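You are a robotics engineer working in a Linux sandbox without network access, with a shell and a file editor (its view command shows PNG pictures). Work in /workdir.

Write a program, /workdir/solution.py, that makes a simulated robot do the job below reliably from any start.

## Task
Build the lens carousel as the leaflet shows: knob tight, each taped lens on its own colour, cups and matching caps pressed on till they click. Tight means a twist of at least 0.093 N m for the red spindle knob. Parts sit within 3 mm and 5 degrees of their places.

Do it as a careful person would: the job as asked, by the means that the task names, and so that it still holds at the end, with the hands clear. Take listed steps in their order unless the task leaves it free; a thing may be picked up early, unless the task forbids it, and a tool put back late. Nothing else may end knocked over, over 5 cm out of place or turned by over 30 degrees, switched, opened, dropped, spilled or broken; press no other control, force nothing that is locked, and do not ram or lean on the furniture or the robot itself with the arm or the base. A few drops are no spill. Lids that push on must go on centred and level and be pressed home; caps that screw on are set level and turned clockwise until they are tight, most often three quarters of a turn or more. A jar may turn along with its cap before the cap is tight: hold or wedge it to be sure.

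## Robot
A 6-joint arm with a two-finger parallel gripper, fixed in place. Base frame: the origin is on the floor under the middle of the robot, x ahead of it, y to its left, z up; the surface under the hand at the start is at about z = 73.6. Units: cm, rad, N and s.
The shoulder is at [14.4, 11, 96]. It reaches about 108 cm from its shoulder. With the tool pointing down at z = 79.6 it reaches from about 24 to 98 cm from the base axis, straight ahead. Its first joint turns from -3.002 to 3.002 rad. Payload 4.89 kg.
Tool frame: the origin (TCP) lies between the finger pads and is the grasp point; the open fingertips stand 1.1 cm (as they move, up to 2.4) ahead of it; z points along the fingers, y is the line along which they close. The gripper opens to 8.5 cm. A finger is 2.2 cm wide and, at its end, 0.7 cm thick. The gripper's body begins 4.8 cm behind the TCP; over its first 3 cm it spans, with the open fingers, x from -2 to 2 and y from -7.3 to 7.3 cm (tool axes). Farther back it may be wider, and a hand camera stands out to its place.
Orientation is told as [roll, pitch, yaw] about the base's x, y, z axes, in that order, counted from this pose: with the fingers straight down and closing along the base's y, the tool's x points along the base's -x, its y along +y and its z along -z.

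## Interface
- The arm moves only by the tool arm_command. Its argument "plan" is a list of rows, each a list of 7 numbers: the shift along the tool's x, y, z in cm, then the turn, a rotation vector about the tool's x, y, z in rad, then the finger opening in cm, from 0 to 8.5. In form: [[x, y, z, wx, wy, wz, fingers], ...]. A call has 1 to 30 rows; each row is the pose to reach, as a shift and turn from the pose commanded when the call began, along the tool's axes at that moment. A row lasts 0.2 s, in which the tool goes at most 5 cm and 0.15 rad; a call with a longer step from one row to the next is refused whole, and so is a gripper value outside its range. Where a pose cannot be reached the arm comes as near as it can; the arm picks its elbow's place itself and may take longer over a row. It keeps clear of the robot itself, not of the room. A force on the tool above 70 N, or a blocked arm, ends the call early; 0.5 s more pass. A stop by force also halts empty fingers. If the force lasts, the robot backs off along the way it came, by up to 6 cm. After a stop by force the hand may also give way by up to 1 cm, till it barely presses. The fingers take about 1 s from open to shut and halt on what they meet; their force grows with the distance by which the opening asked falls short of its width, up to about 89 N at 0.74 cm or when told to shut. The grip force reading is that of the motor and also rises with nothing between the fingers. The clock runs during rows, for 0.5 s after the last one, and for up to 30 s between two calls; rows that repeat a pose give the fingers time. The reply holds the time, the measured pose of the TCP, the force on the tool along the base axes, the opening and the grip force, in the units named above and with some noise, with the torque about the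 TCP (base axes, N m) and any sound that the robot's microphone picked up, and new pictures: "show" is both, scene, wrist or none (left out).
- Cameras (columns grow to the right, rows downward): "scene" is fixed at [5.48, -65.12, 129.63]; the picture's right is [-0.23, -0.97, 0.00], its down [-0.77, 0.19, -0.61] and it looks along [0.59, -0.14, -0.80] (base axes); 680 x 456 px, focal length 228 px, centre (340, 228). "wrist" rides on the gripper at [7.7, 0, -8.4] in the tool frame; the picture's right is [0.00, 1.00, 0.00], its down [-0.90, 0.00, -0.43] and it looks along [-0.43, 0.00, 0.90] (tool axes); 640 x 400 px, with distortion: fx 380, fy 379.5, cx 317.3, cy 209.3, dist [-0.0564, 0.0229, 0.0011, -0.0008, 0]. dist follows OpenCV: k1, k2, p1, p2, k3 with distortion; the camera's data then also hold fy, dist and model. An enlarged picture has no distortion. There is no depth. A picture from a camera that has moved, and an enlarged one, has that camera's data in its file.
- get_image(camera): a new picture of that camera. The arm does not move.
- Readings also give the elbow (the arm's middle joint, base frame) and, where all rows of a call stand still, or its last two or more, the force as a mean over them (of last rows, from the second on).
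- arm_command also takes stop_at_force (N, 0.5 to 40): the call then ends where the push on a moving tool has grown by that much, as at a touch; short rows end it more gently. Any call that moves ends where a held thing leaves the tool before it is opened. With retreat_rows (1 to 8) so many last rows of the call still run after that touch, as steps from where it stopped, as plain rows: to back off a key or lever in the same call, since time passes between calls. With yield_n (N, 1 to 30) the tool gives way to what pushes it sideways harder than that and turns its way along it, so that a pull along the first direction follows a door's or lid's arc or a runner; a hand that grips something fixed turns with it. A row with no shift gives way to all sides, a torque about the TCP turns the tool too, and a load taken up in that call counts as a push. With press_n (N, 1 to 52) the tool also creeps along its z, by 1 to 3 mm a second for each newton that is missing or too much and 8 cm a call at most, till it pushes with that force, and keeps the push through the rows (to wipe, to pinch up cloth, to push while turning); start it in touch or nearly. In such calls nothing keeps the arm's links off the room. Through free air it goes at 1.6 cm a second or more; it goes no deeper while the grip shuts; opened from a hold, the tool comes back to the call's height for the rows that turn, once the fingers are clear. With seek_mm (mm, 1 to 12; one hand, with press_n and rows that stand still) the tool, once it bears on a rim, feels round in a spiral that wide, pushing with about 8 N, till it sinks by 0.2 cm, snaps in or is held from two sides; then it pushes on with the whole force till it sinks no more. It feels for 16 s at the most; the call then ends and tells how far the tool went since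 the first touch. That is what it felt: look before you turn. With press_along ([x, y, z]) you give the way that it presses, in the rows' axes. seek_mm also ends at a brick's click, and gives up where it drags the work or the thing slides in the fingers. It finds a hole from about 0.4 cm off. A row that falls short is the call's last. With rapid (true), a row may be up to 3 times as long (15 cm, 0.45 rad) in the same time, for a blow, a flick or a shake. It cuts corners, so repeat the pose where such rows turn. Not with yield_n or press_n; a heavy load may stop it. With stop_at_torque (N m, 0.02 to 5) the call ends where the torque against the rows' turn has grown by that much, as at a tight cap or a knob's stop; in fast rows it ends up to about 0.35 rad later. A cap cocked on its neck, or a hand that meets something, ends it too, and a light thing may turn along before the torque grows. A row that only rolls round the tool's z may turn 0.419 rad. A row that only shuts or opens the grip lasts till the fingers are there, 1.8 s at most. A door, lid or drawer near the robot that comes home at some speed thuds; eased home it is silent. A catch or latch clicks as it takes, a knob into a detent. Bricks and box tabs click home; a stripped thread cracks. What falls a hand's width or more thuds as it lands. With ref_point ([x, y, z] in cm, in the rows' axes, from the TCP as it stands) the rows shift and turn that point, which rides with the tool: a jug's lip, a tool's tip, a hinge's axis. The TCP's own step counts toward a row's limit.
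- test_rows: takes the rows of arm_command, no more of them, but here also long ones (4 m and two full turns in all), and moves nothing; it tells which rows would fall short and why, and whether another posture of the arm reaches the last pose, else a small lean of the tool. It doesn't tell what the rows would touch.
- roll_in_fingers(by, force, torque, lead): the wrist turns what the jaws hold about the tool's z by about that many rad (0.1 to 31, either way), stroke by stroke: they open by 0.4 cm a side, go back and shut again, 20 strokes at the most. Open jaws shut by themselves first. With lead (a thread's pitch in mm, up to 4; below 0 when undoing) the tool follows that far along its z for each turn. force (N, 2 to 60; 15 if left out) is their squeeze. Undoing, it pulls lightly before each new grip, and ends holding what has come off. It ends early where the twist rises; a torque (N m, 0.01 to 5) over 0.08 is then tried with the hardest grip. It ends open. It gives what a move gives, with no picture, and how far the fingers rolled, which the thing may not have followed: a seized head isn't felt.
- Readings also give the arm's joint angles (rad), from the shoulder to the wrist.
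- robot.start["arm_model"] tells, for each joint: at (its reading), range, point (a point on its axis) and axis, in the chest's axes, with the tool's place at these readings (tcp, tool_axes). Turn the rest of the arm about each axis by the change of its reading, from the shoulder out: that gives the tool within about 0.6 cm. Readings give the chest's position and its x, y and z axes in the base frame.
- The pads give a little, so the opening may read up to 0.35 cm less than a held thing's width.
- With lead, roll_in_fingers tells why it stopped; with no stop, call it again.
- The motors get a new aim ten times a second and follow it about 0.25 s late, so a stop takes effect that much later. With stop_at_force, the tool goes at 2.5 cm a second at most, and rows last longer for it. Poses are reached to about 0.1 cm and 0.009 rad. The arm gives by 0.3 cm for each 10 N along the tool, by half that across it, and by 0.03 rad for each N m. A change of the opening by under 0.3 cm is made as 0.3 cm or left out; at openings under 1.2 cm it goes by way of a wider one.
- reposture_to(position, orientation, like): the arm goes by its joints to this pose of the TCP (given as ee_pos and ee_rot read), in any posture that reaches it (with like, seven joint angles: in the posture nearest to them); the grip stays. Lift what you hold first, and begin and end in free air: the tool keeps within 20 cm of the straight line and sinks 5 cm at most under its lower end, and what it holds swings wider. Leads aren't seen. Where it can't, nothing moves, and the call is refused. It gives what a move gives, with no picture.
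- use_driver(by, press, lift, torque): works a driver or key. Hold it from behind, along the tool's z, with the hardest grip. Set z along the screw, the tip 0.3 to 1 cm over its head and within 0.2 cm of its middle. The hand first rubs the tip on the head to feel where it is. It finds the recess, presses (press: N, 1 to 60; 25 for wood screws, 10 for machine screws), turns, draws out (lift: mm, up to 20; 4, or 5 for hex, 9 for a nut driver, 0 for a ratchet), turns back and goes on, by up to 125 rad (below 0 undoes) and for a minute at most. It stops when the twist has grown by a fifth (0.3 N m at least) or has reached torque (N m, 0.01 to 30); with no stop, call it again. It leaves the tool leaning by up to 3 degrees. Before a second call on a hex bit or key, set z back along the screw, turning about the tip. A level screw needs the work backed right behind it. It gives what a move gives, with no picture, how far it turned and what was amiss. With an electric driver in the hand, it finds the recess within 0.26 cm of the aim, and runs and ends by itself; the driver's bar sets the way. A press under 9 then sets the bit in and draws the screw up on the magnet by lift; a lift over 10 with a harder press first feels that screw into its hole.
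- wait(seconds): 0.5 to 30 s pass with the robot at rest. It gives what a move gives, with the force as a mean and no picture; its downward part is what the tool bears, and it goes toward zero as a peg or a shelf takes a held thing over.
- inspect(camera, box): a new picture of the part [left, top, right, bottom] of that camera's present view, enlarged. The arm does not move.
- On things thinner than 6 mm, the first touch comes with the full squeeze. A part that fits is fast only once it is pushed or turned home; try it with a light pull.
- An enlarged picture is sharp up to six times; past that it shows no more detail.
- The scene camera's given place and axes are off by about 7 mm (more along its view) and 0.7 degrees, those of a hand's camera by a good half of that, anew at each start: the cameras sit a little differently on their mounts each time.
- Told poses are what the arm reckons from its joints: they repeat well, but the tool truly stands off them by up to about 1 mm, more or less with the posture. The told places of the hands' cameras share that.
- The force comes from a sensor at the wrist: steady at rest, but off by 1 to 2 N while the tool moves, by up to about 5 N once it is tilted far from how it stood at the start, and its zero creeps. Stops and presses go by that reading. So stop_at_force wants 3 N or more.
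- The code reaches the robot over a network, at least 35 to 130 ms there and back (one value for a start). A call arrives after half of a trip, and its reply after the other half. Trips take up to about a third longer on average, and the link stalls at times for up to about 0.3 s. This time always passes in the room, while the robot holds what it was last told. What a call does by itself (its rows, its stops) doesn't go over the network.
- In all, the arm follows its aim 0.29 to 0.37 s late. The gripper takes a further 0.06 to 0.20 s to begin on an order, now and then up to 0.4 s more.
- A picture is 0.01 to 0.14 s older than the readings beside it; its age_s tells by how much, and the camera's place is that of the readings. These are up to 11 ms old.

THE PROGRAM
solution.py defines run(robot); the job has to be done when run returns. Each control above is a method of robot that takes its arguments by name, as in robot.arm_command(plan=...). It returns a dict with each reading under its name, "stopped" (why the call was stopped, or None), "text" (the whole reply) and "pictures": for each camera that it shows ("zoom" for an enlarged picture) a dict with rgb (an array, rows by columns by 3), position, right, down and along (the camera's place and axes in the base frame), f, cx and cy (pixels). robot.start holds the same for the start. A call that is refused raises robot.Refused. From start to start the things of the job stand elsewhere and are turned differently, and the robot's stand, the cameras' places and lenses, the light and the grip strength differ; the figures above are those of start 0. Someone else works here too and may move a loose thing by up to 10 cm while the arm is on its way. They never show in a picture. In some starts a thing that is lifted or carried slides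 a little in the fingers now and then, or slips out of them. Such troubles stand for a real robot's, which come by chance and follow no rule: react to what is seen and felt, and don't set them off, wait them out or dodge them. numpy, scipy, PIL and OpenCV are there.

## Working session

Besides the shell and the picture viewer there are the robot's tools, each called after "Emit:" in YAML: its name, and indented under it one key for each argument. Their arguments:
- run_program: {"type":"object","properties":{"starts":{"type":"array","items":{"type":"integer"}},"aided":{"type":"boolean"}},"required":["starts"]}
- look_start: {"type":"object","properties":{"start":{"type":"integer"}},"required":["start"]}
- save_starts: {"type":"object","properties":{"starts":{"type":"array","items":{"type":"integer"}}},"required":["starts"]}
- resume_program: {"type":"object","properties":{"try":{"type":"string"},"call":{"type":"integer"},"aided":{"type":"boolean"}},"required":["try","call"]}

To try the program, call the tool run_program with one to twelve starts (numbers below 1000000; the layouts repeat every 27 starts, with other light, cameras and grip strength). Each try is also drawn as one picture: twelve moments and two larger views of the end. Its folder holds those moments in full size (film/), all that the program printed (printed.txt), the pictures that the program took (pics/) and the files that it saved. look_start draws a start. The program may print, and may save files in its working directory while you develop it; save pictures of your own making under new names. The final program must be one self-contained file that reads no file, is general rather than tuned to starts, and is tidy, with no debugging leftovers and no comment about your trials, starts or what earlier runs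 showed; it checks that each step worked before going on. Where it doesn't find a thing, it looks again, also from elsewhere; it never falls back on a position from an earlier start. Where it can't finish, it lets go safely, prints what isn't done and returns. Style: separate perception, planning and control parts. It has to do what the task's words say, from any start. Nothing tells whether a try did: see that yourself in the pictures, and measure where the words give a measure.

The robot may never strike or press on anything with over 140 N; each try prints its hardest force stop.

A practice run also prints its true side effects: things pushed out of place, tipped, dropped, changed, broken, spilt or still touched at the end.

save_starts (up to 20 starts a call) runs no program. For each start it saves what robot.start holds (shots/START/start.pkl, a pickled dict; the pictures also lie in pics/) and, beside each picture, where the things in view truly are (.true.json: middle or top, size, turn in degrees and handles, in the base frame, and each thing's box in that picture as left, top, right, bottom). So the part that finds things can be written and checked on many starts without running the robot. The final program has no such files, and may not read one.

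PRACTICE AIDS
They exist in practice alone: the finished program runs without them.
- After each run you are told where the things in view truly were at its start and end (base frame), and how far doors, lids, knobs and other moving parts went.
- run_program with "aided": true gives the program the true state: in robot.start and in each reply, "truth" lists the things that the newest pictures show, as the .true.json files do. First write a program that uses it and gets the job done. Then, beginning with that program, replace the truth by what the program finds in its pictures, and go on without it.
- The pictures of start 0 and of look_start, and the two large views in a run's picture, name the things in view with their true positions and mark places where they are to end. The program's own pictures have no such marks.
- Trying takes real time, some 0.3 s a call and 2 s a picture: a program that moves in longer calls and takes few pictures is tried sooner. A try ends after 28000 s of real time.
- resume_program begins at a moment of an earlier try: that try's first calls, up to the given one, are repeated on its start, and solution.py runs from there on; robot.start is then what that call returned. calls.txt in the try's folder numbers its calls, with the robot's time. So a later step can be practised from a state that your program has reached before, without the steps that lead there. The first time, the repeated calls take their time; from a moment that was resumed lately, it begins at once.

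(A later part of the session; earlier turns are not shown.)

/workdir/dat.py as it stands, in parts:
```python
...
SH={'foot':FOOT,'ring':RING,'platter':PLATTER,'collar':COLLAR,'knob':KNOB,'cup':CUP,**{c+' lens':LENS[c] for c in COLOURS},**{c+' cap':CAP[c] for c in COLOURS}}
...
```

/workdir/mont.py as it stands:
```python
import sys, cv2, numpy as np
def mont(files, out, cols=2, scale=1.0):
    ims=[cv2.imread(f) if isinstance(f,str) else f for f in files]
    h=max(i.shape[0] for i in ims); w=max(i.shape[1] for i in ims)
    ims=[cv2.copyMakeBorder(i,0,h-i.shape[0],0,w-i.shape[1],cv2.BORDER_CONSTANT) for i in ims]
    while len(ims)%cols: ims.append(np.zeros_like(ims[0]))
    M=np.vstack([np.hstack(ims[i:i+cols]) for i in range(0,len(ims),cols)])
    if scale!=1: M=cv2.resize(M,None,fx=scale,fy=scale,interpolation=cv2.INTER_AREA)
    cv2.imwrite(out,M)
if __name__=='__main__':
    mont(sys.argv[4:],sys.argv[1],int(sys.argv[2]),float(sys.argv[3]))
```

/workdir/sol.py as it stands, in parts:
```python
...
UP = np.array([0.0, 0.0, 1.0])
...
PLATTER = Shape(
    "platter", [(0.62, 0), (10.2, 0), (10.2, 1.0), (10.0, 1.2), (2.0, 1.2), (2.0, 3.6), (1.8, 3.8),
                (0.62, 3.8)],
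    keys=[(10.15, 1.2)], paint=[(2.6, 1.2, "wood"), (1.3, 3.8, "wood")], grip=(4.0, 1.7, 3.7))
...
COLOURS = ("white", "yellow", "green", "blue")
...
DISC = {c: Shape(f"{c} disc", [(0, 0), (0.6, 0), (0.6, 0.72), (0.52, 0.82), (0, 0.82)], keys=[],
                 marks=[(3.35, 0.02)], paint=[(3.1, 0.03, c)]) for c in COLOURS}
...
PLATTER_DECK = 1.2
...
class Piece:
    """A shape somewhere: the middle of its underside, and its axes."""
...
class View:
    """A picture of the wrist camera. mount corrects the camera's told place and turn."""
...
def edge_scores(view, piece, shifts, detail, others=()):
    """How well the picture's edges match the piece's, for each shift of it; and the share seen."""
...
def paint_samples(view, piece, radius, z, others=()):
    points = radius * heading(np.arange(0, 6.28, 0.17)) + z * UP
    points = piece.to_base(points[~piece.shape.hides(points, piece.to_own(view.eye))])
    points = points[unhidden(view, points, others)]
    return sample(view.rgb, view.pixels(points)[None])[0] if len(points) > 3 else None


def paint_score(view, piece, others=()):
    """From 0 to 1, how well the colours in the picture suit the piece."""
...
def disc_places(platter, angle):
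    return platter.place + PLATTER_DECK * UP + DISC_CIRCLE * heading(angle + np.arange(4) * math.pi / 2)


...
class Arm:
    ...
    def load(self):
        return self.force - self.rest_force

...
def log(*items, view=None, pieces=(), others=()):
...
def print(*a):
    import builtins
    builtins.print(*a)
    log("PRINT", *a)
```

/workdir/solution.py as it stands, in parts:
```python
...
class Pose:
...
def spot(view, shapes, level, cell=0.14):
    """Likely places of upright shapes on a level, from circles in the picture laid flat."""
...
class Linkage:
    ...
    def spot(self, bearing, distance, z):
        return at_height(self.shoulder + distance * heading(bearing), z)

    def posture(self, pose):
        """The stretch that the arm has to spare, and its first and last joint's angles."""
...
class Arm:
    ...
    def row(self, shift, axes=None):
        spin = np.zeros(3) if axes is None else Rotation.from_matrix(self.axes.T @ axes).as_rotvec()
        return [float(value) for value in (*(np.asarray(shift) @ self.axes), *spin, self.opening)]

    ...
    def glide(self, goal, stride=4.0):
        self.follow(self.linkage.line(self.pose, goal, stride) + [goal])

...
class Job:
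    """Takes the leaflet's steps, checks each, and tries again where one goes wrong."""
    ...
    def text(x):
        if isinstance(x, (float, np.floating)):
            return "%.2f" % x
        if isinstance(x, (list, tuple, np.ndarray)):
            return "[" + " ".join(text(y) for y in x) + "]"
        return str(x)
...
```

```bash
cd /workdir && python3 mont.py tmp/a.png 2 1 runs/016_start3/v03[2-5].jpg; ls runs/016_start4/film runs/016_start4/pics | head -30; ls runs/016_start4/pics | wc -l; du -sh runs/016_start4; df -h . | tail -1
```

```text
runs/016_start4/film:
00_0s.png
01_39s.png
02_96s.png
03_143s.png
04_235s.png
05_328s.png
06_641s.png
07_881s.png
08_1088s.png
09_1271s.png
10_1565s.png
11_1813s.png

runs/016_start4/pics:
000_scene.json
000_scene.png
000_wrist.json
000_wrist.png
018_wrist.json
018_wrist.png
020_wrist.json
020_wrist.png
021_zoom.json
021_zoom.png
024_zoom.json
024_zoom.png
026_zoom.json
026_zoom.png
028_zoom.json
826
124M	runs/016_start4
/dev/vda        252G  2.4G   79G   3% /
```

View /workdir/tmp/a.png

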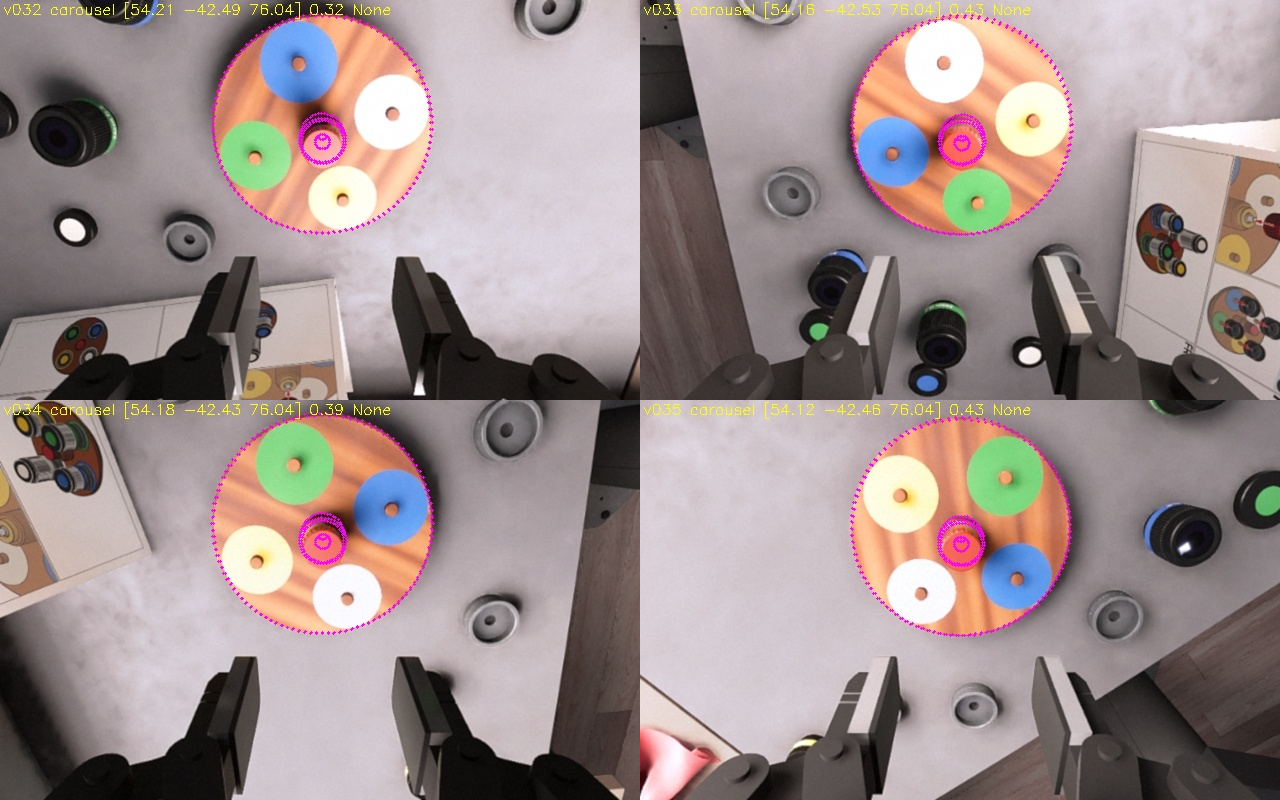

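View /workdir/runs/016_start4/film.png

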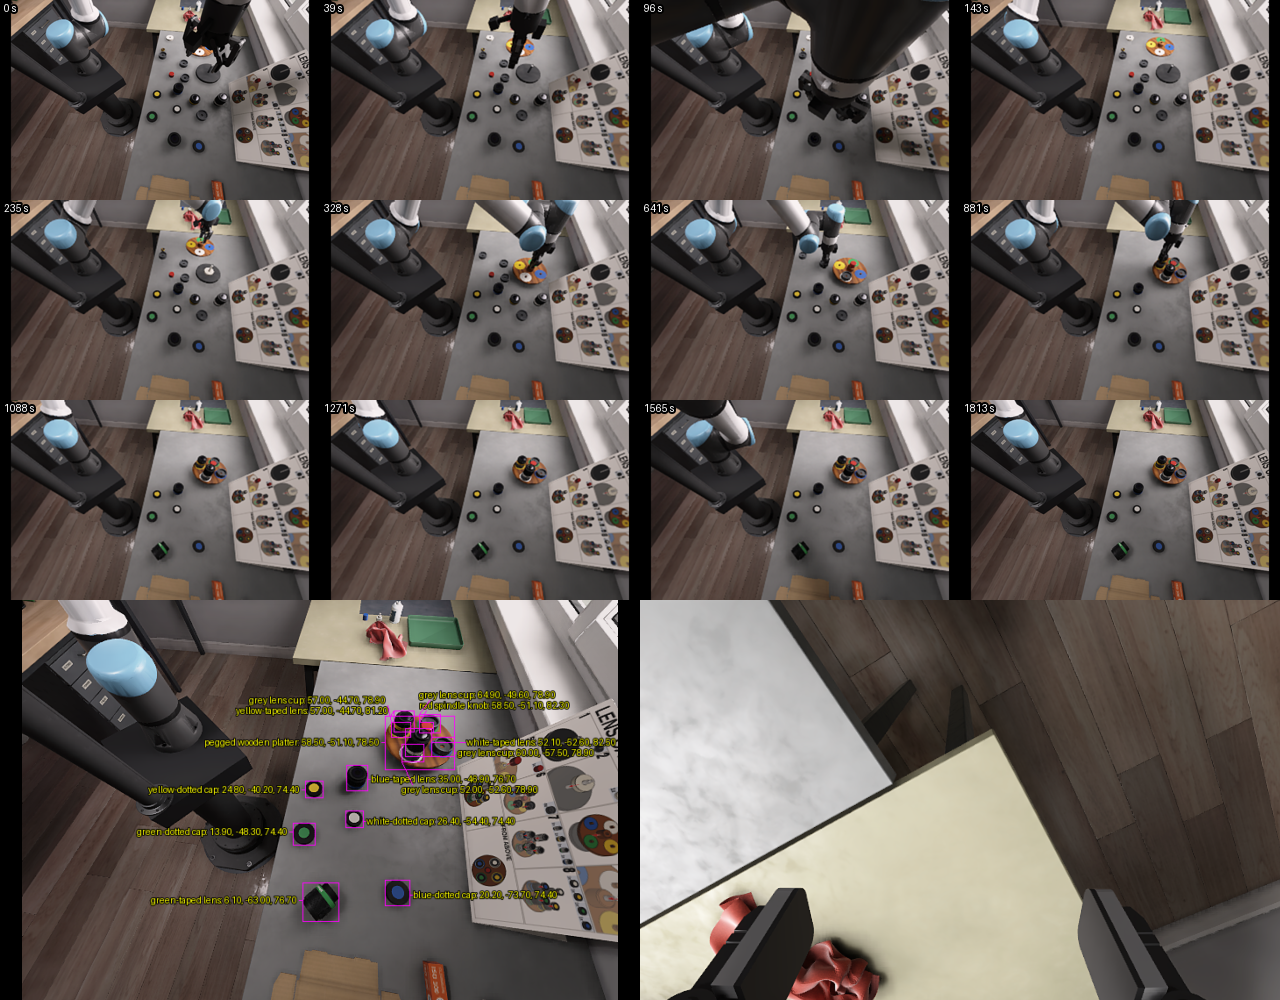

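```bash
cd /workdir && cat dat.py; ls runs/016_start3/pics | tail -8; cat runs/016_start3/pics/$(ls runs/016_start3/pics | tail -2 | head -1); echo; cat runs/016_start3/pics/000_wrist.json; head -1 runs/016_start3/log.txt
```

```text
import json,cv2,numpy as np
def load(s):
    D=json.load(open(f'/workdir/data/{s}/log.json'))
    for e in D['log']:
        e['pic']={k:(np.array(v,float) if isinstance(v,list) else v) for k,v in e['pic'].items()}
        e['path']=f'/workdir/data/{s}/'+e['file']; e['pic']['rgb']=cv2.imread(e['path'])[:,:,::-1].copy()
    return D
def short(n):
    w=n.split()[-1]
    return n.split('-')[0]+' '+w if w in('lens','cap') else w
import sol
from sol import *
SH={'foot':FOOT,'ring':RING,'platter':PLATTER,'collar':COLLAR,'knob':KNOB,'cup':CUP,**{c+' lens':LENS[c] for c in COLOURS},**{c+' cap':CAP[c] for c in COLOURS}}
def mk(e,m=np.zeros(6)):
    r=e['reply']; return View(e['pic'],np.array(r['ee_pos']),Rotation.from_euler('xyz',r['ee_rot']).as_matrix()@np.diag([-1.,1,-1]),r['gripper_width'],m)
def draw(v,pieces,others=()):
    im=v.rgb[:,:,::-1].copy(); im[cv2.morphologyEx(v.covered,cv2.MORPH_GRADIENT,np.ones((2,2)))>0]=(255,255,0)
    for p in pieces:
        for u in v.pixels(p.to_base(visible_outline(v,p,others)[0])): cv2.circle(im,(int(round(u[0])),int(round(u[1]))),0,(255,0,255),-1)
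    return im
STARTS=(1,3,4,8,9,12,16)
308_wrist.json
308_wrist.png
310_wrist.json
310_wrist.png
313_wrist.json
313_wrist.png
316_wrist.json
316_wrist.png
{"position": [55.76, -49.44, 112.08], "right": [-0.9787, -0.2052, 0.0012], "down": [-0.1895, 0.9063, 0.3777], "along": [-0.0787, 0.3694, -0.9259], "f": 380.0, "cx": 317.3, "cy": 209.3, "fy": 379.5, "dist": [-0.0564, 0.0229, 0.0011, -0.0008, 0], "model": "radial", "age_s": 0.024}
{"position": [9.66, -45.18, 107.91], "right": [-0.0022, 1.0, 0.0011], "down": [0.9028, 0.0015, 0.4301], "along": [0.4301, 0.0019, -0.9028], "f": 380.0, "cx": 317.3, "cy": 209.3, "fy": 379.5, "dist": [-0.0564, 0.0229, 0.0011, -0.0008, 0], "model": "radial", "age_s": 0.035}cal [-0.18 -0.05 -0.12] [3.87 1.18 -0.89] [45.09 -51.70 73.24] cup [0.71 0.68 0.65 0.64 0.64 0.64 0.68 0.66]
```

```bash
cd /workdir && cat > rv.py <<'EOF'
"""Loads the pictures of a run as Views."""
import json,glob,re,os,cv2,numpy as np
from sol import *
from dat import draw,SH
CAM=np.array([[0,1,0],[-0.9028,0,-0.4301],[-0.4301,0,0.9028]])
def mount(run):
    l=[x for x in open(f'/workdir/runs/{run}/log.txt') if x.startswith('cal')][-1]
    v=[float(x) for x in re.findall(r'-?\d+\.\d+',l)]
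    return np.array(v[:3]+[x/1000 for x in v[3:6]]), v[8]
def names(run,kind='wrist'):
    return sorted((os.path.basename(f)[:-4] for f in glob.glob(f'/workdir/runs/{run}/pics/*_{kind}.png')),key=lambda n:int(n.split('_')[0]))
def view(run,name,opening=8.5,m=None):
    p=json.load(open(f'/workdir/runs/{run}/pics/{name}.json'))
    p['rgb']=cv2.imread(f'/workdir/runs/{run}/pics/{name}.png')[:,:,::-1].copy()
    q=p
    if 'zoom' in name and 'tool' not in p:
        q=None
    if q is not None:
        A=np.array([p['right'],p['down'],p['along']]).T@CAM
        tcp=np.array(p['position'])-A@[7.7,0,-8.4]
    else:
        A=np.eye(3); tcp=np.array(p['position'])+[500,0,0]
    v=View(p,tcp,A,opening,mount(run)[0] if m is None else m)
    if q is None: v.covered[:]=0
    return v
EOF
cat > t1.py <<'EOF'
from rv import *
run='016_start3'
for n in names(run)[-4:]:
    v=view(run,n,4.6)
    platter=Piece(PLATTER,np.array([54.17,-42.48,76.04]))
    angles = np.arange(0, math.pi / 2, 0.015)
    probe = Piece(DISC[COLOURS[0]], platter.place + PLATTER_DECK * UP)
    shifts = np.vstack([disc_places(platter, angle) for angle in angles]) - probe.place
    scores = edge_scores(v, probe, shifts, 0.07)[0].reshape(-1, 4).mean(1)
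    places = disc_places(platter, angles[scores.argmax()])
    suits = np.array([[paint_score(v, Piece(DISC[colour], place), [platter]) for place in places] for colour in COLOURS])
    print(scores.max()); print(suits.round(2)); print([np.median(paint_samples(v,Piece(DISC['blue'],p),3.1,0.03),0) for p in places])
EOF
python3 t1.py; cat runs/016_start3/pics/021_zoom.json
```

```text
0.7455275858131301
[[0.83 0.   0.15 0.83]
 [0.   0.   0.   0.04]
 [0.   0.   1.   0.  ]
 [0.   1.   0.   0.  ]]
[array([255., 255., 255.]), array([115., 166., 245.]), array([145., 222., 142.]), array([255., 254., 238.])]
0.7752547137917357
[[0.83 0.   0.01 0.83]
 [0.   0.   0.   0.16]
 [0.   0.   1.   0.  ]
 [0.   1.   0.   0.  ]]
[array([255., 254., 255.]), array([106., 161., 245.]), array([132., 220., 129.]), array([255., 255., 227.])]
0.7421506111775376
[[0.82 0.   0.11 0.84]
 [0.   0.   0.   0.15]
 [0.   0.   1.   0.  ]
 [0.   1.   0.   0.  ]]
[array([252., 250., 254.]), array([107., 157., 236.]), array([141., 218., 137.]), array([254., 250., 224.])]
0.7641559056615784
[[0.82 0.   0.02 0.83]
 [0.   0.   0.   0.25]
 [0.   0.   1.   0.  ]
 [0.   1.   0.   0.  ]]
[array([254., 251., 254.]), array([ 99., 155., 236.]), array([129., 215., 128.]), array([255., 251., 218.])]
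{"position": [49.77, -50.18, 96.97], "right": [0.3167, -0.9486, -0.0006], "down": [-0.8547, -0.2856, 0.4335], "along": [-0.4113, -0.1367, -0.9011], "f": 941.0, "cx": 313.7, "cy": 430.0, "age_s": 0.053}
```

```bash
cd /workdir && cat > holds.py <<'EOF'
import sys,re,glob,numpy as np
rows=[]
for f in sorted(sum((glob.glob(f'runs/{r}*/log.txt') for r in sys.argv[1:]),[])):
    part='';k=0
    for l in open(f):
        if l.startswith('== fit'): part=l[7:20]
        if l.startswith('grasp'): k=0
        if l.startswith('hold'):
            v=[float(x) for x in re.findall(r'-?\d+\.\d+',l)]
            rows.append([k]+v[:5]); 
            if np.linalg.norm(v[:3])>0.22 or abs(v[3])>0.03 or v[4]<0.45: print(f.split('/')[1],part,k,l.strip())
            k+=1
r=np.array(rows); s=r[(r[:,0]>0)&(abs(r[:,3])<0.04)]
print(len(r),len(s),s.std(0).round(3))
EOF
python3 holds.py 015 016; grep -h "^down" runs/016*/log.txt | wc -l; grep -c "^down" runs/016*/log.txt; grep -h -E "twist|rolled|knob on" runs/016*/log.txt
```

```text
290 183 [0.5   0.032 0.025 0.009 0.002 0.071]
72
runs/016_start1/log.txt:15
runs/016_start2/log.txt:15
runs/016_start3/log.txt:3
runs/016_start4/log.txt:9
runs/016_start5/log.txt:15
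runs/016_start6/log.txt:15
knob on [-0.01 0.02 0.84]
rolled 0.49 None 18.33 4.73 2.59
rolled 0.29 None 15.71 4.68 2.59
rolled 0.34 the twist at the wrist rose to the torque asked for 3.58 4.60 0.21
twist True [0.26 -0.17 0.31] -0.03
knob on [0.00 0.01 0.84]
rolled 0.65 None 18.33 4.68 2.57
rolled 0.39 None 15.71 4.68 2.56
rolled 0.36 the twist at the wrist rose to the torque asked for 3.49 4.60 0.01
twist True [0.25 -0.31 0.18] -0.15
knob on [0.01 0.01 0.84]
rolled 0.54 None 18.33 4.77 2.56
rolled 0.31 None 15.71 4.77 2.57
rolled 0.33 the twist at the wrist rose to the torque asked for 3.18 4.77 -0.10
twist True [-0.04 -0.06 0.33] -0.19
knob on [0.03 -0.01 0.94]
rolled 0.57 None 18.33 4.76 2.60
rolled 0.33 None 15.71 4.71 2.61
rolled 0.30 the twist at the wrist rose to the torque asked for 3.65 4.67 0.37
twist True [-0.02 -0.03 0.50] -0.02
knob on [-0.02 0.05 0.91]
rolled 0.75 None 18.33 4.77 2.59
rolled 0.45 None 15.71 4.77 2.58
rolled 0.43 the twist at the wrist rose to the torque asked for 3.72 4.77 0.26
twist True [0.12 0.00 0.23] -0.03
knob on [0.01 -0.01 0.87]
rolled 0.56 None 18.33 4.72 2.61
rolled 0.35 None 15.71 4.72 2.61
rolled 0.36 the twist at the wrist rose to the torque asked for 3.61 4.68 0.16
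twist True [0.07 -0.03 0.41] -0.14
```

Emit:
run_program:
  starts: [8,9,10,12,16,17,18]

```text
start 8: the program ran to its end; ended at 57 s after 49 calls; force stops 0; side effects: none; picture: runs/017_start8/film.png
truly, at the start (base frame, cm): iron carousel foot middle [48.1, -60.6, 78.9], turned 125.0 degrees; nylon glide ring middle [67.0, -30.3, 75.3], turned 59.0 degrees; pegged wooden platter middle [70.8, -55.5, 76.6], turned -146.0 degrees; brass collar middle [35.2, -55.4, 75.1], turned 136.0 degrees; blue-taped lens middle [4.3, -68.6, 77.6], turned -53.0 degrees; green-taped lens middle [19.9, -95.8, 78.0], turned -37.0 degrees; yellow-taped lens middle [39.1, -72.9, 77.1], turned -95.0 degrees; white-taped lens middle [29.3, -86.4, 78.4], turned -9.0 degrees; red spindle knob middle [62.1, -42.7, 75.7], turned -9.0 degrees; grey lens cup middle [52.5, -38.1, 75.8], turned 149.0 degrees; blue-dotted cap middle [14.1, -85.3, 75.3], turned 11.0 degrees; grey lens cup middle [43.1, -41.2, 75.8], turned 71.0 degrees; green-dotted cap middle [17.9, -70.1, 75.3], turned -147.0 degrees; grey lens cup middle [28.3, -65.6, 75.8], turned -2.0 degrees; yellow-dotted cap middle [23.4, -77.3, 75.3], turned -73.0 degrees; grey lens cup middle [21.1, -55.8, 75.8], turned 57.0 degrees
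truly, at the end (base frame, cm): iron carousel foot middle [48.1, -60.6, 78.9], turned 125.0 degrees; nylon glide ring middle [67.0, -30.3, 75.3], turned 59.0 degrees; pegged wooden platter middle [70.8, -55.5, 76.6], turned -146.0 degrees; brass collar middle [35.2, -55.4, 75.1], turned 136.0 degrees; blue-taped lens middle [4.3, -68.6, 77.6], turned -53.0 degrees; green-taped lens middle [19.9, -95.8, 78.0], turned -37.0 degrees; yellow-taped lens middle [39.1, -72.9, 77.1], turned -95.0 degrees; white-taped lens middle [29.3, -86.4, 78.4], turned -9.0 degrees; red spindle knob middle [62.1, -42.7, 75.7], turned -9.0 degrees; grey lens cup middle [52.5, -38.1, 75.8], turned 149.0 degrees; blue-dotted cap middle [14.1, -85.3, 75.3], turned 11.0 degrees; grey lens cup middle [43.1, -41.2, 75.8], turned 71.0 degrees; green-dotted cap middle [17.9, -70.1, 75.3], turned -147.0 degrees; grey lens cup middle [28.3, -65.6, 75.8], turned -2.0 degrees; yellow-dotted cap middle [23.4, -77.3, 75.3], turned -73.0 degrees; grey lens cup middle [21.1, -55.8, 75.8], turned 57.0 degrees
Stopped, as a pose was out of reach. Not done: glide ring, platter, collar, knob, cup, cup, cup, cup, white-taped lens, yellow-taped lens, green-taped lens, blue-taped lens, white-dotted cap, yellow-dotted cap, green-dotted cap, blue-dotted cap.

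start 9: the program ran to its end; ended at 1178 s after 623 calls; force stops 0; side effects: none; picture: runs/017_start9/film.png
truly, at the start (base frame, cm): iron carousel foot middle [86.1, -35.8, 78.5], turned 153.0 degrees; nylon glide ring middle [87.0, -1.1, 74.9], turned -150.0 degrees; pegged wooden platter middle [102.0, -17.2, 76.2], turned 137.0 degrees; brass collar middle [69.3, -24.2, 74.7], turned -144.0 degrees; blue-taped lens middle [78.1, -60.1, 77.2], turned -29.0 degrees; green-taped lens middle [52.5, -50.1, 77.6], turned -176.0 degrees; yellow-taped lens middle [71.8, -48.5, 76.6], turned -48.0 degrees; white-taped lens middle [41.4, -63.7, 77.9], turned -116.0 degrees; red spindle knob middle [63.2, -19.7, 75.3], turned 113.0 degrees; grey lens cup middle [76.4, 1.1, 75.3], turned 61.0 degrees; blue-dotted cap middle [59.8, -67.2, 74.8], turned 35.0 degrees; grey lens cup middle [58.2, -27.9, 75.3], turned 7.0 degrees; green-dotted cap middle [44.6, -43.4, 74.8], turned 118.0 degrees; grey lens cup middle [68.0, -37.7, 75.3], turned 12.0 degrees; yellow-dotted cap middle [67.8, -60.9, 74.8], turned -132.0 degrees; grey lens cup middle [57.8, -42.6, 75.3], turned 50.0 degrees
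truly, at the end (base frame, cm): pegged wooden platter middle [86.1, -35.7, 79.0], turned 111.0 degrees; blue-taped lens middle [92.1, -38.5, 82.2], turned -1.0 degrees; green-taped lens middle [88.9, -29.7, 82.6], turned 176.0 degrees; yellow-taped lens middle [80.0, -32.9, 81.6], turned -35.0 degrees; white-taped lens middle [83.3, -41.7, 82.9], turned -83.0 degrees; red spindle knob middle [86.1, -35.7, 82.8], turned 103.0 degrees; grey lens cup middle [92.1, -38.4, 79.3], turned 37.0 degrees; blue-dotted cap middle [92.1, -38.5, 84.9], turned 76.0 degrees; grey lens cup middle [80.1, -33.0, 79.3], turned 11.0 degrees; green-dotted cap middle [88.9, -29.7, 85.7], turned 146.0 degrees; grey lens cup middle [83.3, -41.7, 79.3], turned -21.0 degrees; yellow-dotted cap middle [80.0, -32.9, 83.8], turned -111.0 degrees; grey lens cup middle [88.8, -29.7, 79.3], turned 61.0 degrees; white-dotted cap middle [83.3, -41.7, 86.4], turned 116.0 degrees
The carousel is built.

start 10: the program ran to its end; ended at 1237 s after 662 calls; force stops 0; side effects: none; picture: runs/017_start10/film.png
truly, at the start (base frame, cm): iron carousel foot middle [83.8, -35.6, 79.1], turned -31.0 degrees; nylon glide ring middle [66.8, 8.9, 75.5], turned -62.0 degrees; pegged wooden platter middle [86.7, -11.5, 76.8], turned 55.0 degrees; brass collar middle [60.5, -31.8, 75.3], turned -158.0 degrees; blue-taped lens middle [40.3, -60.0, 77.8], turned -58.0 degrees; green-taped lens middle [44.1, -43.6, 78.2], turned 57.0 degrees; yellow-taped lens middle [64.6, -16.7, 77.3], turned -87.0 degrees; white-taped lens middle [57.9, -40.6, 78.6], turned 89.0 degrees; red spindle knob middle [58.0, -7.9, 75.9], turned -89.0 degrees; grey lens cup middle [69.9, -7.8, 76.0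], turned 153.0 degrees; blue-dotted cap middle [46.4, -72.4, 75.5], turned -58.0 degrees; grey lens cup middle [52.1, -15.0, 76.0], turned -1.0 degrees; green-dotted cap middle [52.9, -53.8, 75.5], turned -11.0 degrees; grey lens cup middle [50.7, -30.4, 76.0], turned -110.0 degrees; yellow-dotted cap middle [28.0, -54.1, 75.5], turned 151.0 degrees; grey lens cup middle [72.5, -27.1, 76.0], turned -26.0 degrees
truly, at the end (base frame, cm): pegged wooden platter middle [83.7, -35.6, 79.6], turned -5.0 degrees; brass collar middle [83.7, -35.6, 81.9], turned -168.0 degrees; blue-taped lens middle [78.7, -39.8, 82.8], turned 1.0 degrees; green-taped lens middle [88.0, -40.7, 83.2], turned 9.0 degrees; yellow-taped lens middle [88.8, -31.3, 82.3], turned -65.0 degrees; white-taped lens middle [79.5, -30.5, 83.6], turned 103.0 degrees; red spindle knob middle [83.6, -35.6, 83.4], turned -134.0 degrees; grey lens cup middle [88.7, -31.3, 80.0], turned 165.0 degrees; blue-dotted cap middle [78.7, -39.8, 85.5], turned -25.0 degrees; grey lens cup middle [78.6, -39.8, 80.0], turned -49.0 degrees; green-dotted cap middle [88.0, -40.7, 86.3], turned -50.0 degrees; grey lens cup middle [87.9, -40.6, 80.0], turned -156.0 degrees; yellow-dotted cap middle [88.8, -31.3, 84.4], turned -162.0 degrees; grey lens cup middle [79.4, -30.5, 80.0], turned -29.0 degrees; white-dotted cap middle [79.5, -30.5, 87.0], turned -57.0 degrees
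The carousel is built.

start 12: the program ran to its end; ended at 1520 s after 919 calls; force stops 0; side effects: none; picture: runs/017_start12/film.png
truly, at the start (base frame, cm): iron carousel foot middle [64.7, -57.8, 79.0], turned -145.0 degrees; nylon glide ring middle [72.7, -19.5, 75.4], turned -67.0 degrees; pegged wooden platter middle [79.0, -38.5, 76.7], turned 153.0 degrees; brass collar middle [63.2, -28.1, 75.2], turned -155.0 degrees; blue-taped lens middle [50.2, -68.3, 77.7], turned -85.0 degrees; green-taped lens middle [31.6, -60.8, 78.1], turned -139.0 degrees; yellow-taped lens middle [43.2, -58.4, 77.2], turned -115.0 degrees; white-taped lens middle [38.8, -80.3, 78.5], turned 117.0 degrees; red spindle knob middle [61.7, -17.0, 75.8], turned 68.0 degrees; grey lens cup middle [55.7, -24.1, 75.9], turned 63.0 degrees; blue-dotted cap middle [31.6, -75.1, 75.4], turned 108.0 degrees; grey lens cup middle [49.0, -41.6, 75.9], turned -146.0 degrees; green-dotted cap middle [21.1, -67.9, 75.4], turned 72.0 degrees; grey lens cup middle [38.6, -48.3, 75.9], turned 48.0 degrees; yellow-dotted cap middle [58.4, -46.2, 75.4], turned 137.0 degrees; grey lens cup middle [25.0, -54.2, 75.9], turned -155.0 degrees
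truly, at the end (base frame, cm): pegged wooden platter middle [64.7, -57.7, 79.5], turned 130.0 degrees; brass collar middle [64.6, -57.7, 81.8], turned 180.0 degrees; blue-taped lens middle [71.3, -58.3, 82.7], turned -26.0 degrees; green-taped lens middle [65.2, -51.1, 83.1], turned -108.0 degrees; yellow-taped lens middle [58.0, -57.1, 82.2], turned -97.0 degrees; white-taped lens middle [64.2, -64.3, 83.5], turned 136.0 degrees; red spindle knob middle [64.7, -57.7, 83.3], turned 34.0 degrees; grey lens cup middle [65.2, -51.1, 79.9], turned 15.0 degrees; blue-dotted cap middle [71.3, -58.3, 85.4], turned 138.0 degrees; grey lens cup middle [64.1, -64.3, 79.9], turned -152.0 degrees; green-dotted cap middle [65.2, -51.1, 86.2], turned 109.0 degrees; grey lens cup middle [58.1, -57.1, 79.9], turned 73.0 degrees; yellow-dotted cap middle [58.0, -57.1, 84.3], turned 130.0 degrees; grey lens cup middle [71.2, -58.3, 79.9], turned -119.0 degrees; white-dotted cap middle [64.2, -64.3, 86.9], turned -111.0 degrees
Trying again: the cup did not go home.
The carousel is built.

start 16: the program ran to its end; ended at 2685 s after 1740 calls; force stops 0; side effects: none; picture: runs/017_start16/film.png
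truly, at the start (base frame, cm): iron carousel foot middle [60.1, -51.5, 77.2], turned -133.0 degrees; nylon glide ring middle [71.8, -21.3, 73.6], turned -175.0 degrees; pegged wooden platter middle [82.4, -37.1, 74.9], turned 154.0 degrees; brass collar middle [64.9, -25.5, 73.4], turned 144.0 degrees; blue-taped lens middle [72.9, -59.7, 75.9], turned 105.0 degrees; green-taped lens middle [26.5, -72.2, 76.3], turned -140.0 degrees; yellow-taped lens middle [65.9, -72.1, 75.3], turned 138.0 degrees; white-taped lens middle [45.4, -76.7, 76.6], turned -4.0 degrees; red spindle knob middle [58.1, -20.8, 74.0], turned 146.0 degrees; grey lens cup middle [56.2, -29.4, 74.0], turned -41.0 degrees; blue-dotted cap middle [53.4, -66.0, 73.6], turned 105.0 degrees; grey lens cup middle [46.4, -40.1, 74.0], turned 40.0 degrees; green-dotted cap middle [33.5, -57.6, 73.6], turned -156.0 degrees; grey lens cup middle [41.1, -49.3, 74.0], turned 103.0 degrees; yellow-dotted cap middle [43.9, -95.6, 73.6], turned 121.0 degrees; grey lens cup middle [32.2, -79.2, 74.0], turned -64.0 degrees
truly, at the end (base frame, cm): pegged wooden platter middle [60.1, -51.4, 77.7], turned 118.0 degrees; brass collar middle [60.1, -51.4, 80.0], turned 105.0 degrees; blue-taped lens middle [66.4, -53.3, 80.9], turned 135.0 degrees; green-taped lens middle [62.1, -45.1, 81.3], turned -119.0 degrees; yellow-taped lens middle [53.8, -49.4, 80.4], turned 128.0 degrees; white-taped lens middle [58.1, -57.8, 81.7], turned 2.0 degrees; red spindle knob middle [60.1, -51.4, 81.5], turned 116.0 degrees; grey lens cup middle [62.0, -45.1, 78.1], turned -64.0 degrees; blue-dotted cap middle [53.4, -66.0, 73.6], turned 105.0 degrees; grey lens cup middle [58.2, -57.7, 78.1], turned 40.0 degrees; green-dotted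 cap middle [33.5, -57.6, 73.6], turned -156.0 degrees; grey lens cup middle [53.8, -49.5, 78.1], turned 107.0 degrees; yellow-dotted cap middle [43.9, -95.6, 73.6], turned 121.0 degrees; grey lens cup middle [66.4, -53.3, 78.1], turned -40.0 degrees; white-dotted cap middle [43.1, -62.6, 73.6], turned 128.0 degrees
Trying again: the white-dotted cap did not go home.
Trying again: the white-dotted cap did not go home.
Trying again: the white-dotted cap did not go home.
Trying again: the white-dotted cap did not go home.
Trying again: the white-dotted cap did not go home.
Stopped, as the white-dotted cap did not go home. Not done: white-dotted cap, yellow-dotted cap, green-dotted cap, blue-dotted cap.

start 17: the program ran to its end; ended at 1093 s after 573 calls; force stops 0; side effects: none; picture: runs/017_start17/film.png
truly, at the start (base frame, cm): iron carousel foot middle [68.4, -47.2, 78.7], turned -44.0 degrees; nylon glide ring middle [59.9, -8.0, 75.1], turned 11.0 degrees; pegged wooden platter middle [77.7, -16.6, 76.4], turned -48.0 degrees; brass collar middle [63.9, -29.2, 74.9], turned 159.0 degrees; blue-taped lens middle [50.5, -32.2, 77.4], turned 13.0 degrees; green-taped lens middle [36.1, -78.6, 77.8], turned -3.0 degrees; yellow-taped lens middle [42.7, -58.4, 76.9], turned 49.0 degrees; white-taped lens middle [56.5, -68.0, 78.2], turned 159.0 degrees; red spindle knob middle [56.2, -25.9, 75.5], turned -165.0 degrees; grey lens cup middle [54.1, -16.9, 75.6], turned 32.0 degrees; blue-dotted cap middle [47.2, -73.4, 75.1], turned 86.0 degrees; grey lens cup middle [59.2, -38.3, 75.6], turned 48.0 degrees; green-dotted cap middle [43.4, -45.1, 75.1], turned 75.0 degrees; grey lens cup middle [55.4, -53.6, 75.6], turned 89.0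 degrees; yellow-dotted cap middle [29.4, -60.1, 75.1], turned -145.0 degrees; grey lens cup middle [27.2, -49.0, 75.6], turned -163.0 degrees
truly, at the end (base frame, cm): pegged wooden platter middle [68.4, -47.2, 79.2], turned -76.0 degrees; brass collar middle [68.4, -47.2, 81.5], turned 145.0 degrees; blue-taped lens middle [62.8, -43.9, 82.4], turned 28.0 degrees; green-taped lens middle [65.0, -52.9, 82.8], turned -2.0 degrees; yellow-taped lens middle [74.1, -50.6, 81.9], turned 70.0 degrees; white-taped lens middle [71.8, -41.6, 83.2], turned -180.0 degrees; red spindle knob middle [68.4, -47.2, 83.0], turned -127.0 degrees; grey lens cup middle [65.0, -52.9, 79.6], turned -8.0 degrees; blue-dotted cap middle [62.8, -43.9, 85.2], turned 110.0 degrees; grey lens cup middle [74.1, -50.6, 79.6], turned 48.0 degrees; green-dotted cap middle [65.0, -52.9, 86.0], turned 83.0 degrees; grey lens cup middle [71.7, -41.5, 79.6], turned -3.0 degrees; yellow-dotted cap middle [74.1, -50.6, 84.1], turned -112.0 degrees; grey lens cup middle [62.7, -43.9, 79.6], turned -118.0 degrees; white-dotted cap middle [71.8, -41.6, 86.7], turned 174.0 degrees
Trying again: the fingers missed the cup.
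The carousel is built.

start 18: the program crashed; ended at 52 s after 46 calls; force stops 0; side effects: none; picture: runs/017_start18/film.png
truly, at the start (base frame, cm): iron carousel foot middle [44.4, -59.9, 78.8], turned -146.0 degrees; nylon glide ring middle [63.2, -27.7, 75.2], turned 32.0 degrees; pegged wooden platter middle [70.7, -47.0, 76.5], turned -160.0 degrees; brass collar middle [49.6, -46.5, 75.0], turned -100.0 degrees; blue-taped lens middle [9.9, -60.5, 77.5], turned -168.0 degrees; green-taped lens middle [27.7, -88.9, 77.9], turned 78.0 degrees; yellow-taped lens middle [39.2, -78.9, 77.0], turned 17.0 degrees; white-taped lens middle [50.3, -72.0, 78.3], turned -85.0 degrees; red spindle knob middle [56.8, -65.1, 75.6], turned -138.0 degrees; grey lens cup middle [50.5, -36.4, 75.7], turned 71.0 degrees; blue-dotted cap middle [16.6, -82.8, 75.2], turned 73.0 degrees; grey lens cup middle [39.3, -48.4, 75.7], turned -51.0 degrees; green-dotted cap middle [12.3, -74.4, 75.2], turned -75.0 degrees; grey lens cup middle [21.4, -53.4, 75.7], turned 29.0 degrees; yellow-dotted cap middle [0.7, -67.5, 75.2], turned -96.0 degrees; grey lens cup middle [23.7, -70.9, 75.7], turned -143.0 degrees
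truly, at the end (base frame, cm): iron carousel foot middle [44.4, -59.9, 78.8], turned -146.0 degrees; nylon glide ring middle [63.2, -27.7, 75.2], turned 32.0 degrees; pegged wooden platter middle [70.7, -47.0, 76.5], turned -160.0 degrees; brass collar middle [49.6, -46.5, 75.0], turned -100.0 degrees; blue-taped lens middle [9.9, -60.5, 77.5], turned -168.0 degrees; green-taped lens middle [27.7, -88.9, 77.9], turned 78.0 degrees; yellow-taped lens middle [39.2, -78.9, 77.0], turned 17.0 degrees; white-taped lens middle [50.3, -72.0, 78.3], turned -85.0 degrees; red spindle knob middle [56.8, -65.1, 75.6], turned -138.0 degrees; grey lens cup middle [50.5, -36.4, 75.7], turned 71.0 degrees; blue-dotted cap middle [16.6, -82.8, 75.2], turned 73.0 degrees; grey lens cup middle [39.3, -48.4, 75.7], turned -51.0 degrees; green-dotted cap middle [12.3, -74.4, 75.2], turned -75.0 degrees; grey lens cup middle [21.4, -53.4, 75.7], turned 29.0 degrees; yellow-dotted cap middle [0.7, -67.5, 75.2], turned -96.0 degrees; grey lens cup middle [23.7, -70.9, 75.7], turned -143.0 degrees
Stopped, as a pose was out of reach. Not done: glide ring, platter, collar, knob, cup, cup, cup, cup, white-taped lens, yellow-taped lens, green-taped lens, blue-taped lens, white-dotted cap, yellow-dotted cap, green-dotted cap, blue-dotted cap.
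Traceback (most recent call last):
  File "solution.py", line 1597, in run
    job.build()
    ~~~~~~~~~^^
  File "solution.py", line 1335, in build
    self.scout.take_stock()
    ~~~~~~~~~~~~~~~~~~~~~^^
  File "solution.py", line 1231, in take_stock
    found = self.survey(KIT)
  File "solution.py", line 1204, in survey
    self.travel(pose)
    ~~~~~~~~~~~^^^^^^
  File "solution.py", line 1123, in travel
    arm.follow(route(self.linkage, arm.body(), bench.columns(), bench.table + SAFE_HEIGHT,
    ~~~~~~~~~~^^^^^^^^^^^^^^^^^^^^^^^^^^^^^^^^^^^^^^^^^^^^^^^^^^^^^^^^^^^^^^^^^^^^^^^^^^^^
  File "solution.py", line 983, in follow
    if self.send(rows):
       ~~~~~~~~~^^^^^^
  File "solution.py", line 970, in send
    raise Setback("a pose was out of reach")
<run_path>.Setback: a pose was out of reach

During handling of the above exception, another exception occurred:

Traceback (most recent call last):
  File "solution.py", line 1601, in run
    job.recover()
    ~~~~~~~~~~~^^
  File "solution.py", line 1586, in recover
    self.let_go()
    ~~~~~~~~~~~^^
  File "solution.py", line 1538, in let_go
    arm.glide(self.linkage.within_reach(arm.pose.shifted(4 * UP)), 1.5)
    ~~~~~~~~~^^^^^^^^^^^^^^^^^^^^^^^^^^^^^^^^^^^^^^^^^^^^^^^^^^^^^^^^^^
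  File "solution.py", line 987, in glide
    self.follow(self.linkage.line(self.pose, goal, stride) + [goal])
    ~~~~~~~~~~~^^^^^^^^^^^^^^^^^^^^^^^^^^^^^^^^^^^^^^^^^^^^^^^^^^^^^
  File "solution.py", line 983, in follow
    if self.send(rows):
       ~~~~~~~~~^^^^^^
  File "solution.py", line 970, in send
    raise Setback("a pose was out of reach")
<run_path>.Setback: a pose was out of reach
```

```bash
cd /workdir && python3 holds.py 017 | cut -c1-150 | tail -12; echo --12; grep -B22 PRINT runs/017_start12/log.txt | head -23 | cut -c1-150; echo --16; grep -A26 "fit white-dotted" runs/017_start16/log.txt | cut -c1-150; echo --17; grep -B3 -A3 "PRINT Try" runs/017_start17/log.txt | cut -c1-150; tail -8 runs/017_start18/calls.txt; tail -8 runs/017_start8/calls.txt; python3 - <<'EOF'
from rv import *
for r in ('017_start8','017_start18'):
    for n in names(r)[-3:]: print(r,n,view(r,n).tcp.round(1))
EOF
```

```text
017_start10 green-taped l 2 hold [0.16 0.04 0.17] 0.00 0.56 5.64 @v065
017_start12 cup 647.40
 3 hold [0.03 -0.03 -0.59] 0.00 0.67 5.40 @v046
017_start16 white-dotted  3 hold [-0.02 0.01 -0.36] 0.03 0.65 4.49 @v079
017_start16 white-dotted  4 hold [0.01 -0.01 0.02] 0.09 0.68 4.49 @v080
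017_start16 white-dotted  5 hold [-0.03 -0.02 -0.05] -0.08 0.59 4.49 @v081
017_start16 white-dotted  4 hold [0.02 -0.01 -0.42] 0.04 0.67 4.49 @v092
017_start16 white-dotted  3 hold [-0.07 0.02 -0.33] 0.01 0.67 4.44 @v104
017_start16 white-dotted  3 hold [0.10 -0.00 -0.43] 0.05 0.71 4.39 @v116
017_start16 white-dotted  3 hold [-0.04 -0.01 -0.35] -0.01 0.74 4.39 @v128
017_start16 white-dotted  3 hold [0.01 0.05 -0.31] 0.02 0.70 4.39 @v140
310 203 [2.119 0.03  0.023 0.007 0.007 0.07 ]
--12
fix cup [55.71 -24.11 74.78] [-0.12 -0.05 0.00] 0.71 1.00 @v041
grasp [55.71 -24.11 77.32] -0.77 0 [37.76 -0.70 0.07]
hold [0.01 -0.02 0.00] 0.01 0.66 5.43 @v042
fix green disc [65.07 -51.16 78.78] [0.00 0.00 0.00] 0.74 1.00 @v043
hold [-0.01 0.02 -0.01] -0.00 0.72 5.43 @v044
stance [65.02 -51.10 81.33] -0.87 0.00 [14.24 -0.89 -0.02]
hold [0.01 0.01 -0.00] 0.00 0.69 5.43 @v045
down [0.05 -0.00 0.14] [-0.09 -0.64 1.09]
end [0.28 -0.09 -0.61] [-2.20 1.40 55.60] False
hold [0.03 -0.03 -0.59] 0.00 0.67 5.40 @v046
down [0.04 -0.08 0.12] [-0.14 0.30 1.91]
end [0.29 -0.06 -0.05] [-1.11 3.55 55.72] False
hold [-0.04 0.02 0.00] 0.00 0.67 5.40 @v047
down [0.12 -0.01 0.16] [0.05 -0.17 1.30]
end [0.26 -0.11 -0.06] [-2.17 1.67 55.19] False
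hold [-0.02 -0.02 -0.00] -0.01 0.63 5.40 @v048
down [-0.04 -0.01 0.13] [0.41 -0.36 0.87]
end [0.13 -0.10 -0.05] [-1.55 1.37 55.22] False
hold [0.04 0.04 -0.00] 0.00 0.66 5.40 @v049
down [-0.01 -0.05 0.14] [0.17 0.14 1.27]
end [0.03 -0.06 -0.05] [-1.91 1.96 55.92] False
hold [0.01 0.01 -0.00] -0.00 0.67 5.40 @v050
PRINT Trying again: the cup did not go home.
--16
== fit white-dotted cap 933.30
fix white-dotted cap [54.20 -82.86 73.00] [-0.10 -0.07 0.00] 0.64 1.00 @v074
grasp [54.15 -82.77 75.62] -1.04 0.24 [2.42 -1.19 -0.15]
hold [-0.00 0.02 0.01] 0.00 0.78 4.49 @v075
fix white-taped lens [58.68 -57.99 78.00] [-0.10 -0.05 0.00] 0.58 0.97 @v076
hold [-0.07 -0.01 0.08] -0.00 0.76 4.49 @v077
stance [58.59 -57.86 87.14] -0.99 0.24 [18.92 -1.01 -0.02]
hold [0.02 0.02 -0.01] -0.00 0.69 4.49 @v078
down [0.04 -0.05 0.11] [-0.34 0.69 0.48]
end [0.02 -0.26 -0.39] [-0.08 2.53 56.43] False
hold [-0.02 0.01 -0.36] 0.03 0.65 4.49 @v079
down [0.06 -0.11 0.75] [0.51 -0.26 1.35]
end [0.05 -0.33 0.45] [-1.13 -1.33 12.69] False
hold [0.01 -0.01 0.02] 0.09 0.68 4.49 @v080
down [0.00 0.04 0.25] [-0.27 0.17 3.21]
end [0.03 -0.14 -0.07] [-1.73 0.79 55.74] False
hold [-0.03 -0.02 -0.05] -0.08 0.59 4.49 @v081
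down [-0.04 0.09 0.20] [0.31 -0.38 2.64]
end [-0.04 -0.13 -0.02] [-1.17 0.81 56.00] False
hold [-0.00 0.03 -0.00] -0.01 0.62 4.49 @v082
down [-0.07 -0.01 0.60] [-0.06 0.50 1.11]
end [-0.10 -0.13 -0.05] [0.01 1.93 56.86] False
hold [0.00 -0.00 -0.00] -0.00 0.65 4.49 @v083
PRINT Trying again: the white-dotted cap did not go home.
hold [-0.00 0.00 -0.00] -0.00 0.65 4.49 @v084
stance [43.02 -62.34 75.24] -1.51 0.27 [25.91 -1.19 0.30]
hold [-0.02 -0.01 0.07] -0.00 0.79 4.49 @v085
--17
== fit cup 660.70
fix cup [27.24 -48.94 74.52] [-0.08 0.04 0.00] 0.71 1.00 @v047
grasp [27.24 -48.94 77.06] -1.48 0 [39.72 -1.42 0.06]
PRINT Trying again: the fingers missed the cup.
moved cup [27.24 -48.94 74.52] [18.85 -53.72 74.52] 0.64
fix cup [18.81 -53.70 74.52] [-0.03 0.02 0.00] 0.71 1.00 @v048
grasp [18.81 -53.70 77.06] -1.65 0 [37.81 -1.58 0.07]
39 41.4 s get_image
40 44.2 s arm_command
41 44.3 s get_image
42 47.1 s arm_command
43 47.2 s get_image
44 49.8 s arm_command
45 51.0 s arm_command
46 52.2 s arm_command
42 45.4 s arm_command
43 45.5 s get_image
44 48.3 s arm_command
45 48.4 s get_image
46 50.1 s arm_command
47 51.3 s arm_command
48 52.8 s arm_command
49 57.0 s arm_command
017_start8 047_wrist [ 16.3 -60.9 104.8]
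017_start8 049_wrist [ 10.5 -79.7 104.8]
017_start8 052_wrist [  2.7 -61.7 104.8]
017_start18 044_wrist [ 25.  -77.6 104.7]
017_start18 047_wrist [ 14.1 -61.4 104.6]
017_start18 049_wrist [  7.6 -79.8 104.5]
```

```bash
cd /workdir && cat > x.sh <<'EOF'
#!/bin/sh
# builds an experiment: the program plus the given file, which redefines run()
cat src/[a-z]_*.py "$1" > solution.py
EOF
cat > e1.py <<'EOF'


def run(robot):
    job = Job(robot); arm = job.arm; L = arm.linkage
    b = job.scout.middle
    arm.glide(Pose(L.spot(b, 66, 104), b, 0))
    print("middle", b, L.shoulder)
    for z in (77, 86, 95, 105, 112):
        out = []
        for r in (42, 50, 56, 62, 70, 80):
            free, blocked = 0.0, 1.6
            for _ in range(7):
                t = (free + blocked) / 2
                poses = [Pose(L.spot(b - t * k, r, z), b - t * k, 0) for k in (0, 0.33, 0.67, 1)]
                reply = robot.test_rows(plan=[arm.row(p.tcp - arm.tcp, p.axes) for p in poses])
                if "fall short" in reply["text"]: blocked = t; text = reply["text"]
                else: free = t
            out.append(L.posture(Pose(L.spot(b - free, r, z), 0, 0))[1])
        print(z, np.round(out, 2))
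    print(text[:400])
EOF
sh x.sh e1.py; grep -n "inspect" runs/017_start16/calls.txt | awk -F'[: ]' '$3>925 && $3<1010'
```

```text
500:500 933.3 s inspect
503:503 937.2 s inspect
510:510 949.5 s inspect
512:512 954.4 s inspect
513:513 954.5 s inspect
515:515 956.9 s inspect
552:552 1007.2 s inspect
```

Emit:
run_program:
  starts: [18]

```text
start 18: the program ran to its end; ended at 29 s after 211 calls; force stops 0; side effects: none; picture: runs/018_start18/film.png
truly, at the start (base frame, cm): iron carousel foot middle [44.4, -59.9, 78.8], turned -146.0 degrees; nylon glide ring middle [63.2, -27.7, 75.2], turned 32.0 degrees; pegged wooden platter middle [70.7, -47.0, 76.5], turned -160.0 degrees; brass collar middle [49.6, -46.5, 75.0], turned -100.0 degrees; blue-taped lens middle [9.9, -60.5, 77.5], turned -168.0 degrees; green-taped lens middle [27.7, -88.9, 77.9], turned 78.0 degrees; yellow-taped lens middle [39.2, -78.9, 77.0], turned 17.0 degrees; white-taped lens middle [50.3, -72.0, 78.3], turned -85.0 degrees; red spindle knob middle [56.8, -65.1, 75.6], turned -138.0 degrees; grey lens cup middle [50.5, -36.4, 75.7], turned 71.0 degrees; blue-dotted cap middle [16.6, -82.8, 75.2], turned 73.0 degrees; grey lens cup middle [39.3, -48.4, 75.7], turned -51.0 degrees; green-dotted cap middle [12.3, -74.4, 75.2], turned -75.0 degrees; grey lens cup middle [21.4, -53.4, 75.7], turned 29.0 degrees; yellow-dotted cap middle [0.7, -67.5, 75.2], turned -96.0 degrees; grey lens cup middle [23.7, -70.9, 75.7], turned -143.0 degrees
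truly, at the end (base frame, cm): iron carousel foot middle [44.4, -59.9, 78.8], turned -146.0 degrees; nylon glide ring middle [63.2, -27.7, 75.2], turned 32.0 degrees; pegged wooden platter middle [70.7, -47.0, 76.5], turned -160.0 degrees; brass collar middle [49.6, -46.5, 75.0], turned -100.0 degrees; blue-taped lens middle [9.9, -60.5, 77.5], turned -168.0 degrees; green-taped lens middle [27.7, -88.9, 77.9], turned 78.0 degrees; yellow-taped lens middle [39.2, -78.9, 77.0], turned 17.0 degrees; white-taped lens middle [50.3, -72.0, 78.3], turned -85.0 degrees; red spindle knob middle [56.8, -65.1, 75.6], turned -138.0 degrees; grey lens cup middle [50.5, -36.4, 75.7], turned 71.0 degrees; blue-dotted cap middle [16.6, -82.8, 75.2], turned 73.0 degrees; grey lens cup middle [39.3, -48.4, 75.7], turned -51.0 degrees; green-dotted cap middle [12.3, -74.4, 75.2], turned -75.0 degrees; grey lens cup middle [21.4, -53.4, 75.7], turned 29.0 degrees; yellow-dotted cap middle [0.7, -67.5, 75.2], turned -96.0 degrees; grey lens cup middle [23.7, -70.9, 75.7], turned -143.0 degrees
middle -1.219233489295511 [ 6.000e+00 -1.000e-02  9.601e+01]
77 [-1.96 -1.89 -1.94 -1.97 -2.07 -2.61]
86 [-1.91 -2.   -1.9  -1.92 -1.99 -2.21]
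95 [-1.88 -2.   -1.99 -1.9  -1.95 -2.1 ]
105 [-1.88 -2.   -2.   -1.9  -1.94 -2.09]
112 [-1.88 -2.   -2.   -1.91 -1.94 -2.17]
would fall short: row 4 (row 4: the arm would meet the robot's body; short by 3.9 cm and 0.052 rad; no clear posture reaches the last pose from here)
```

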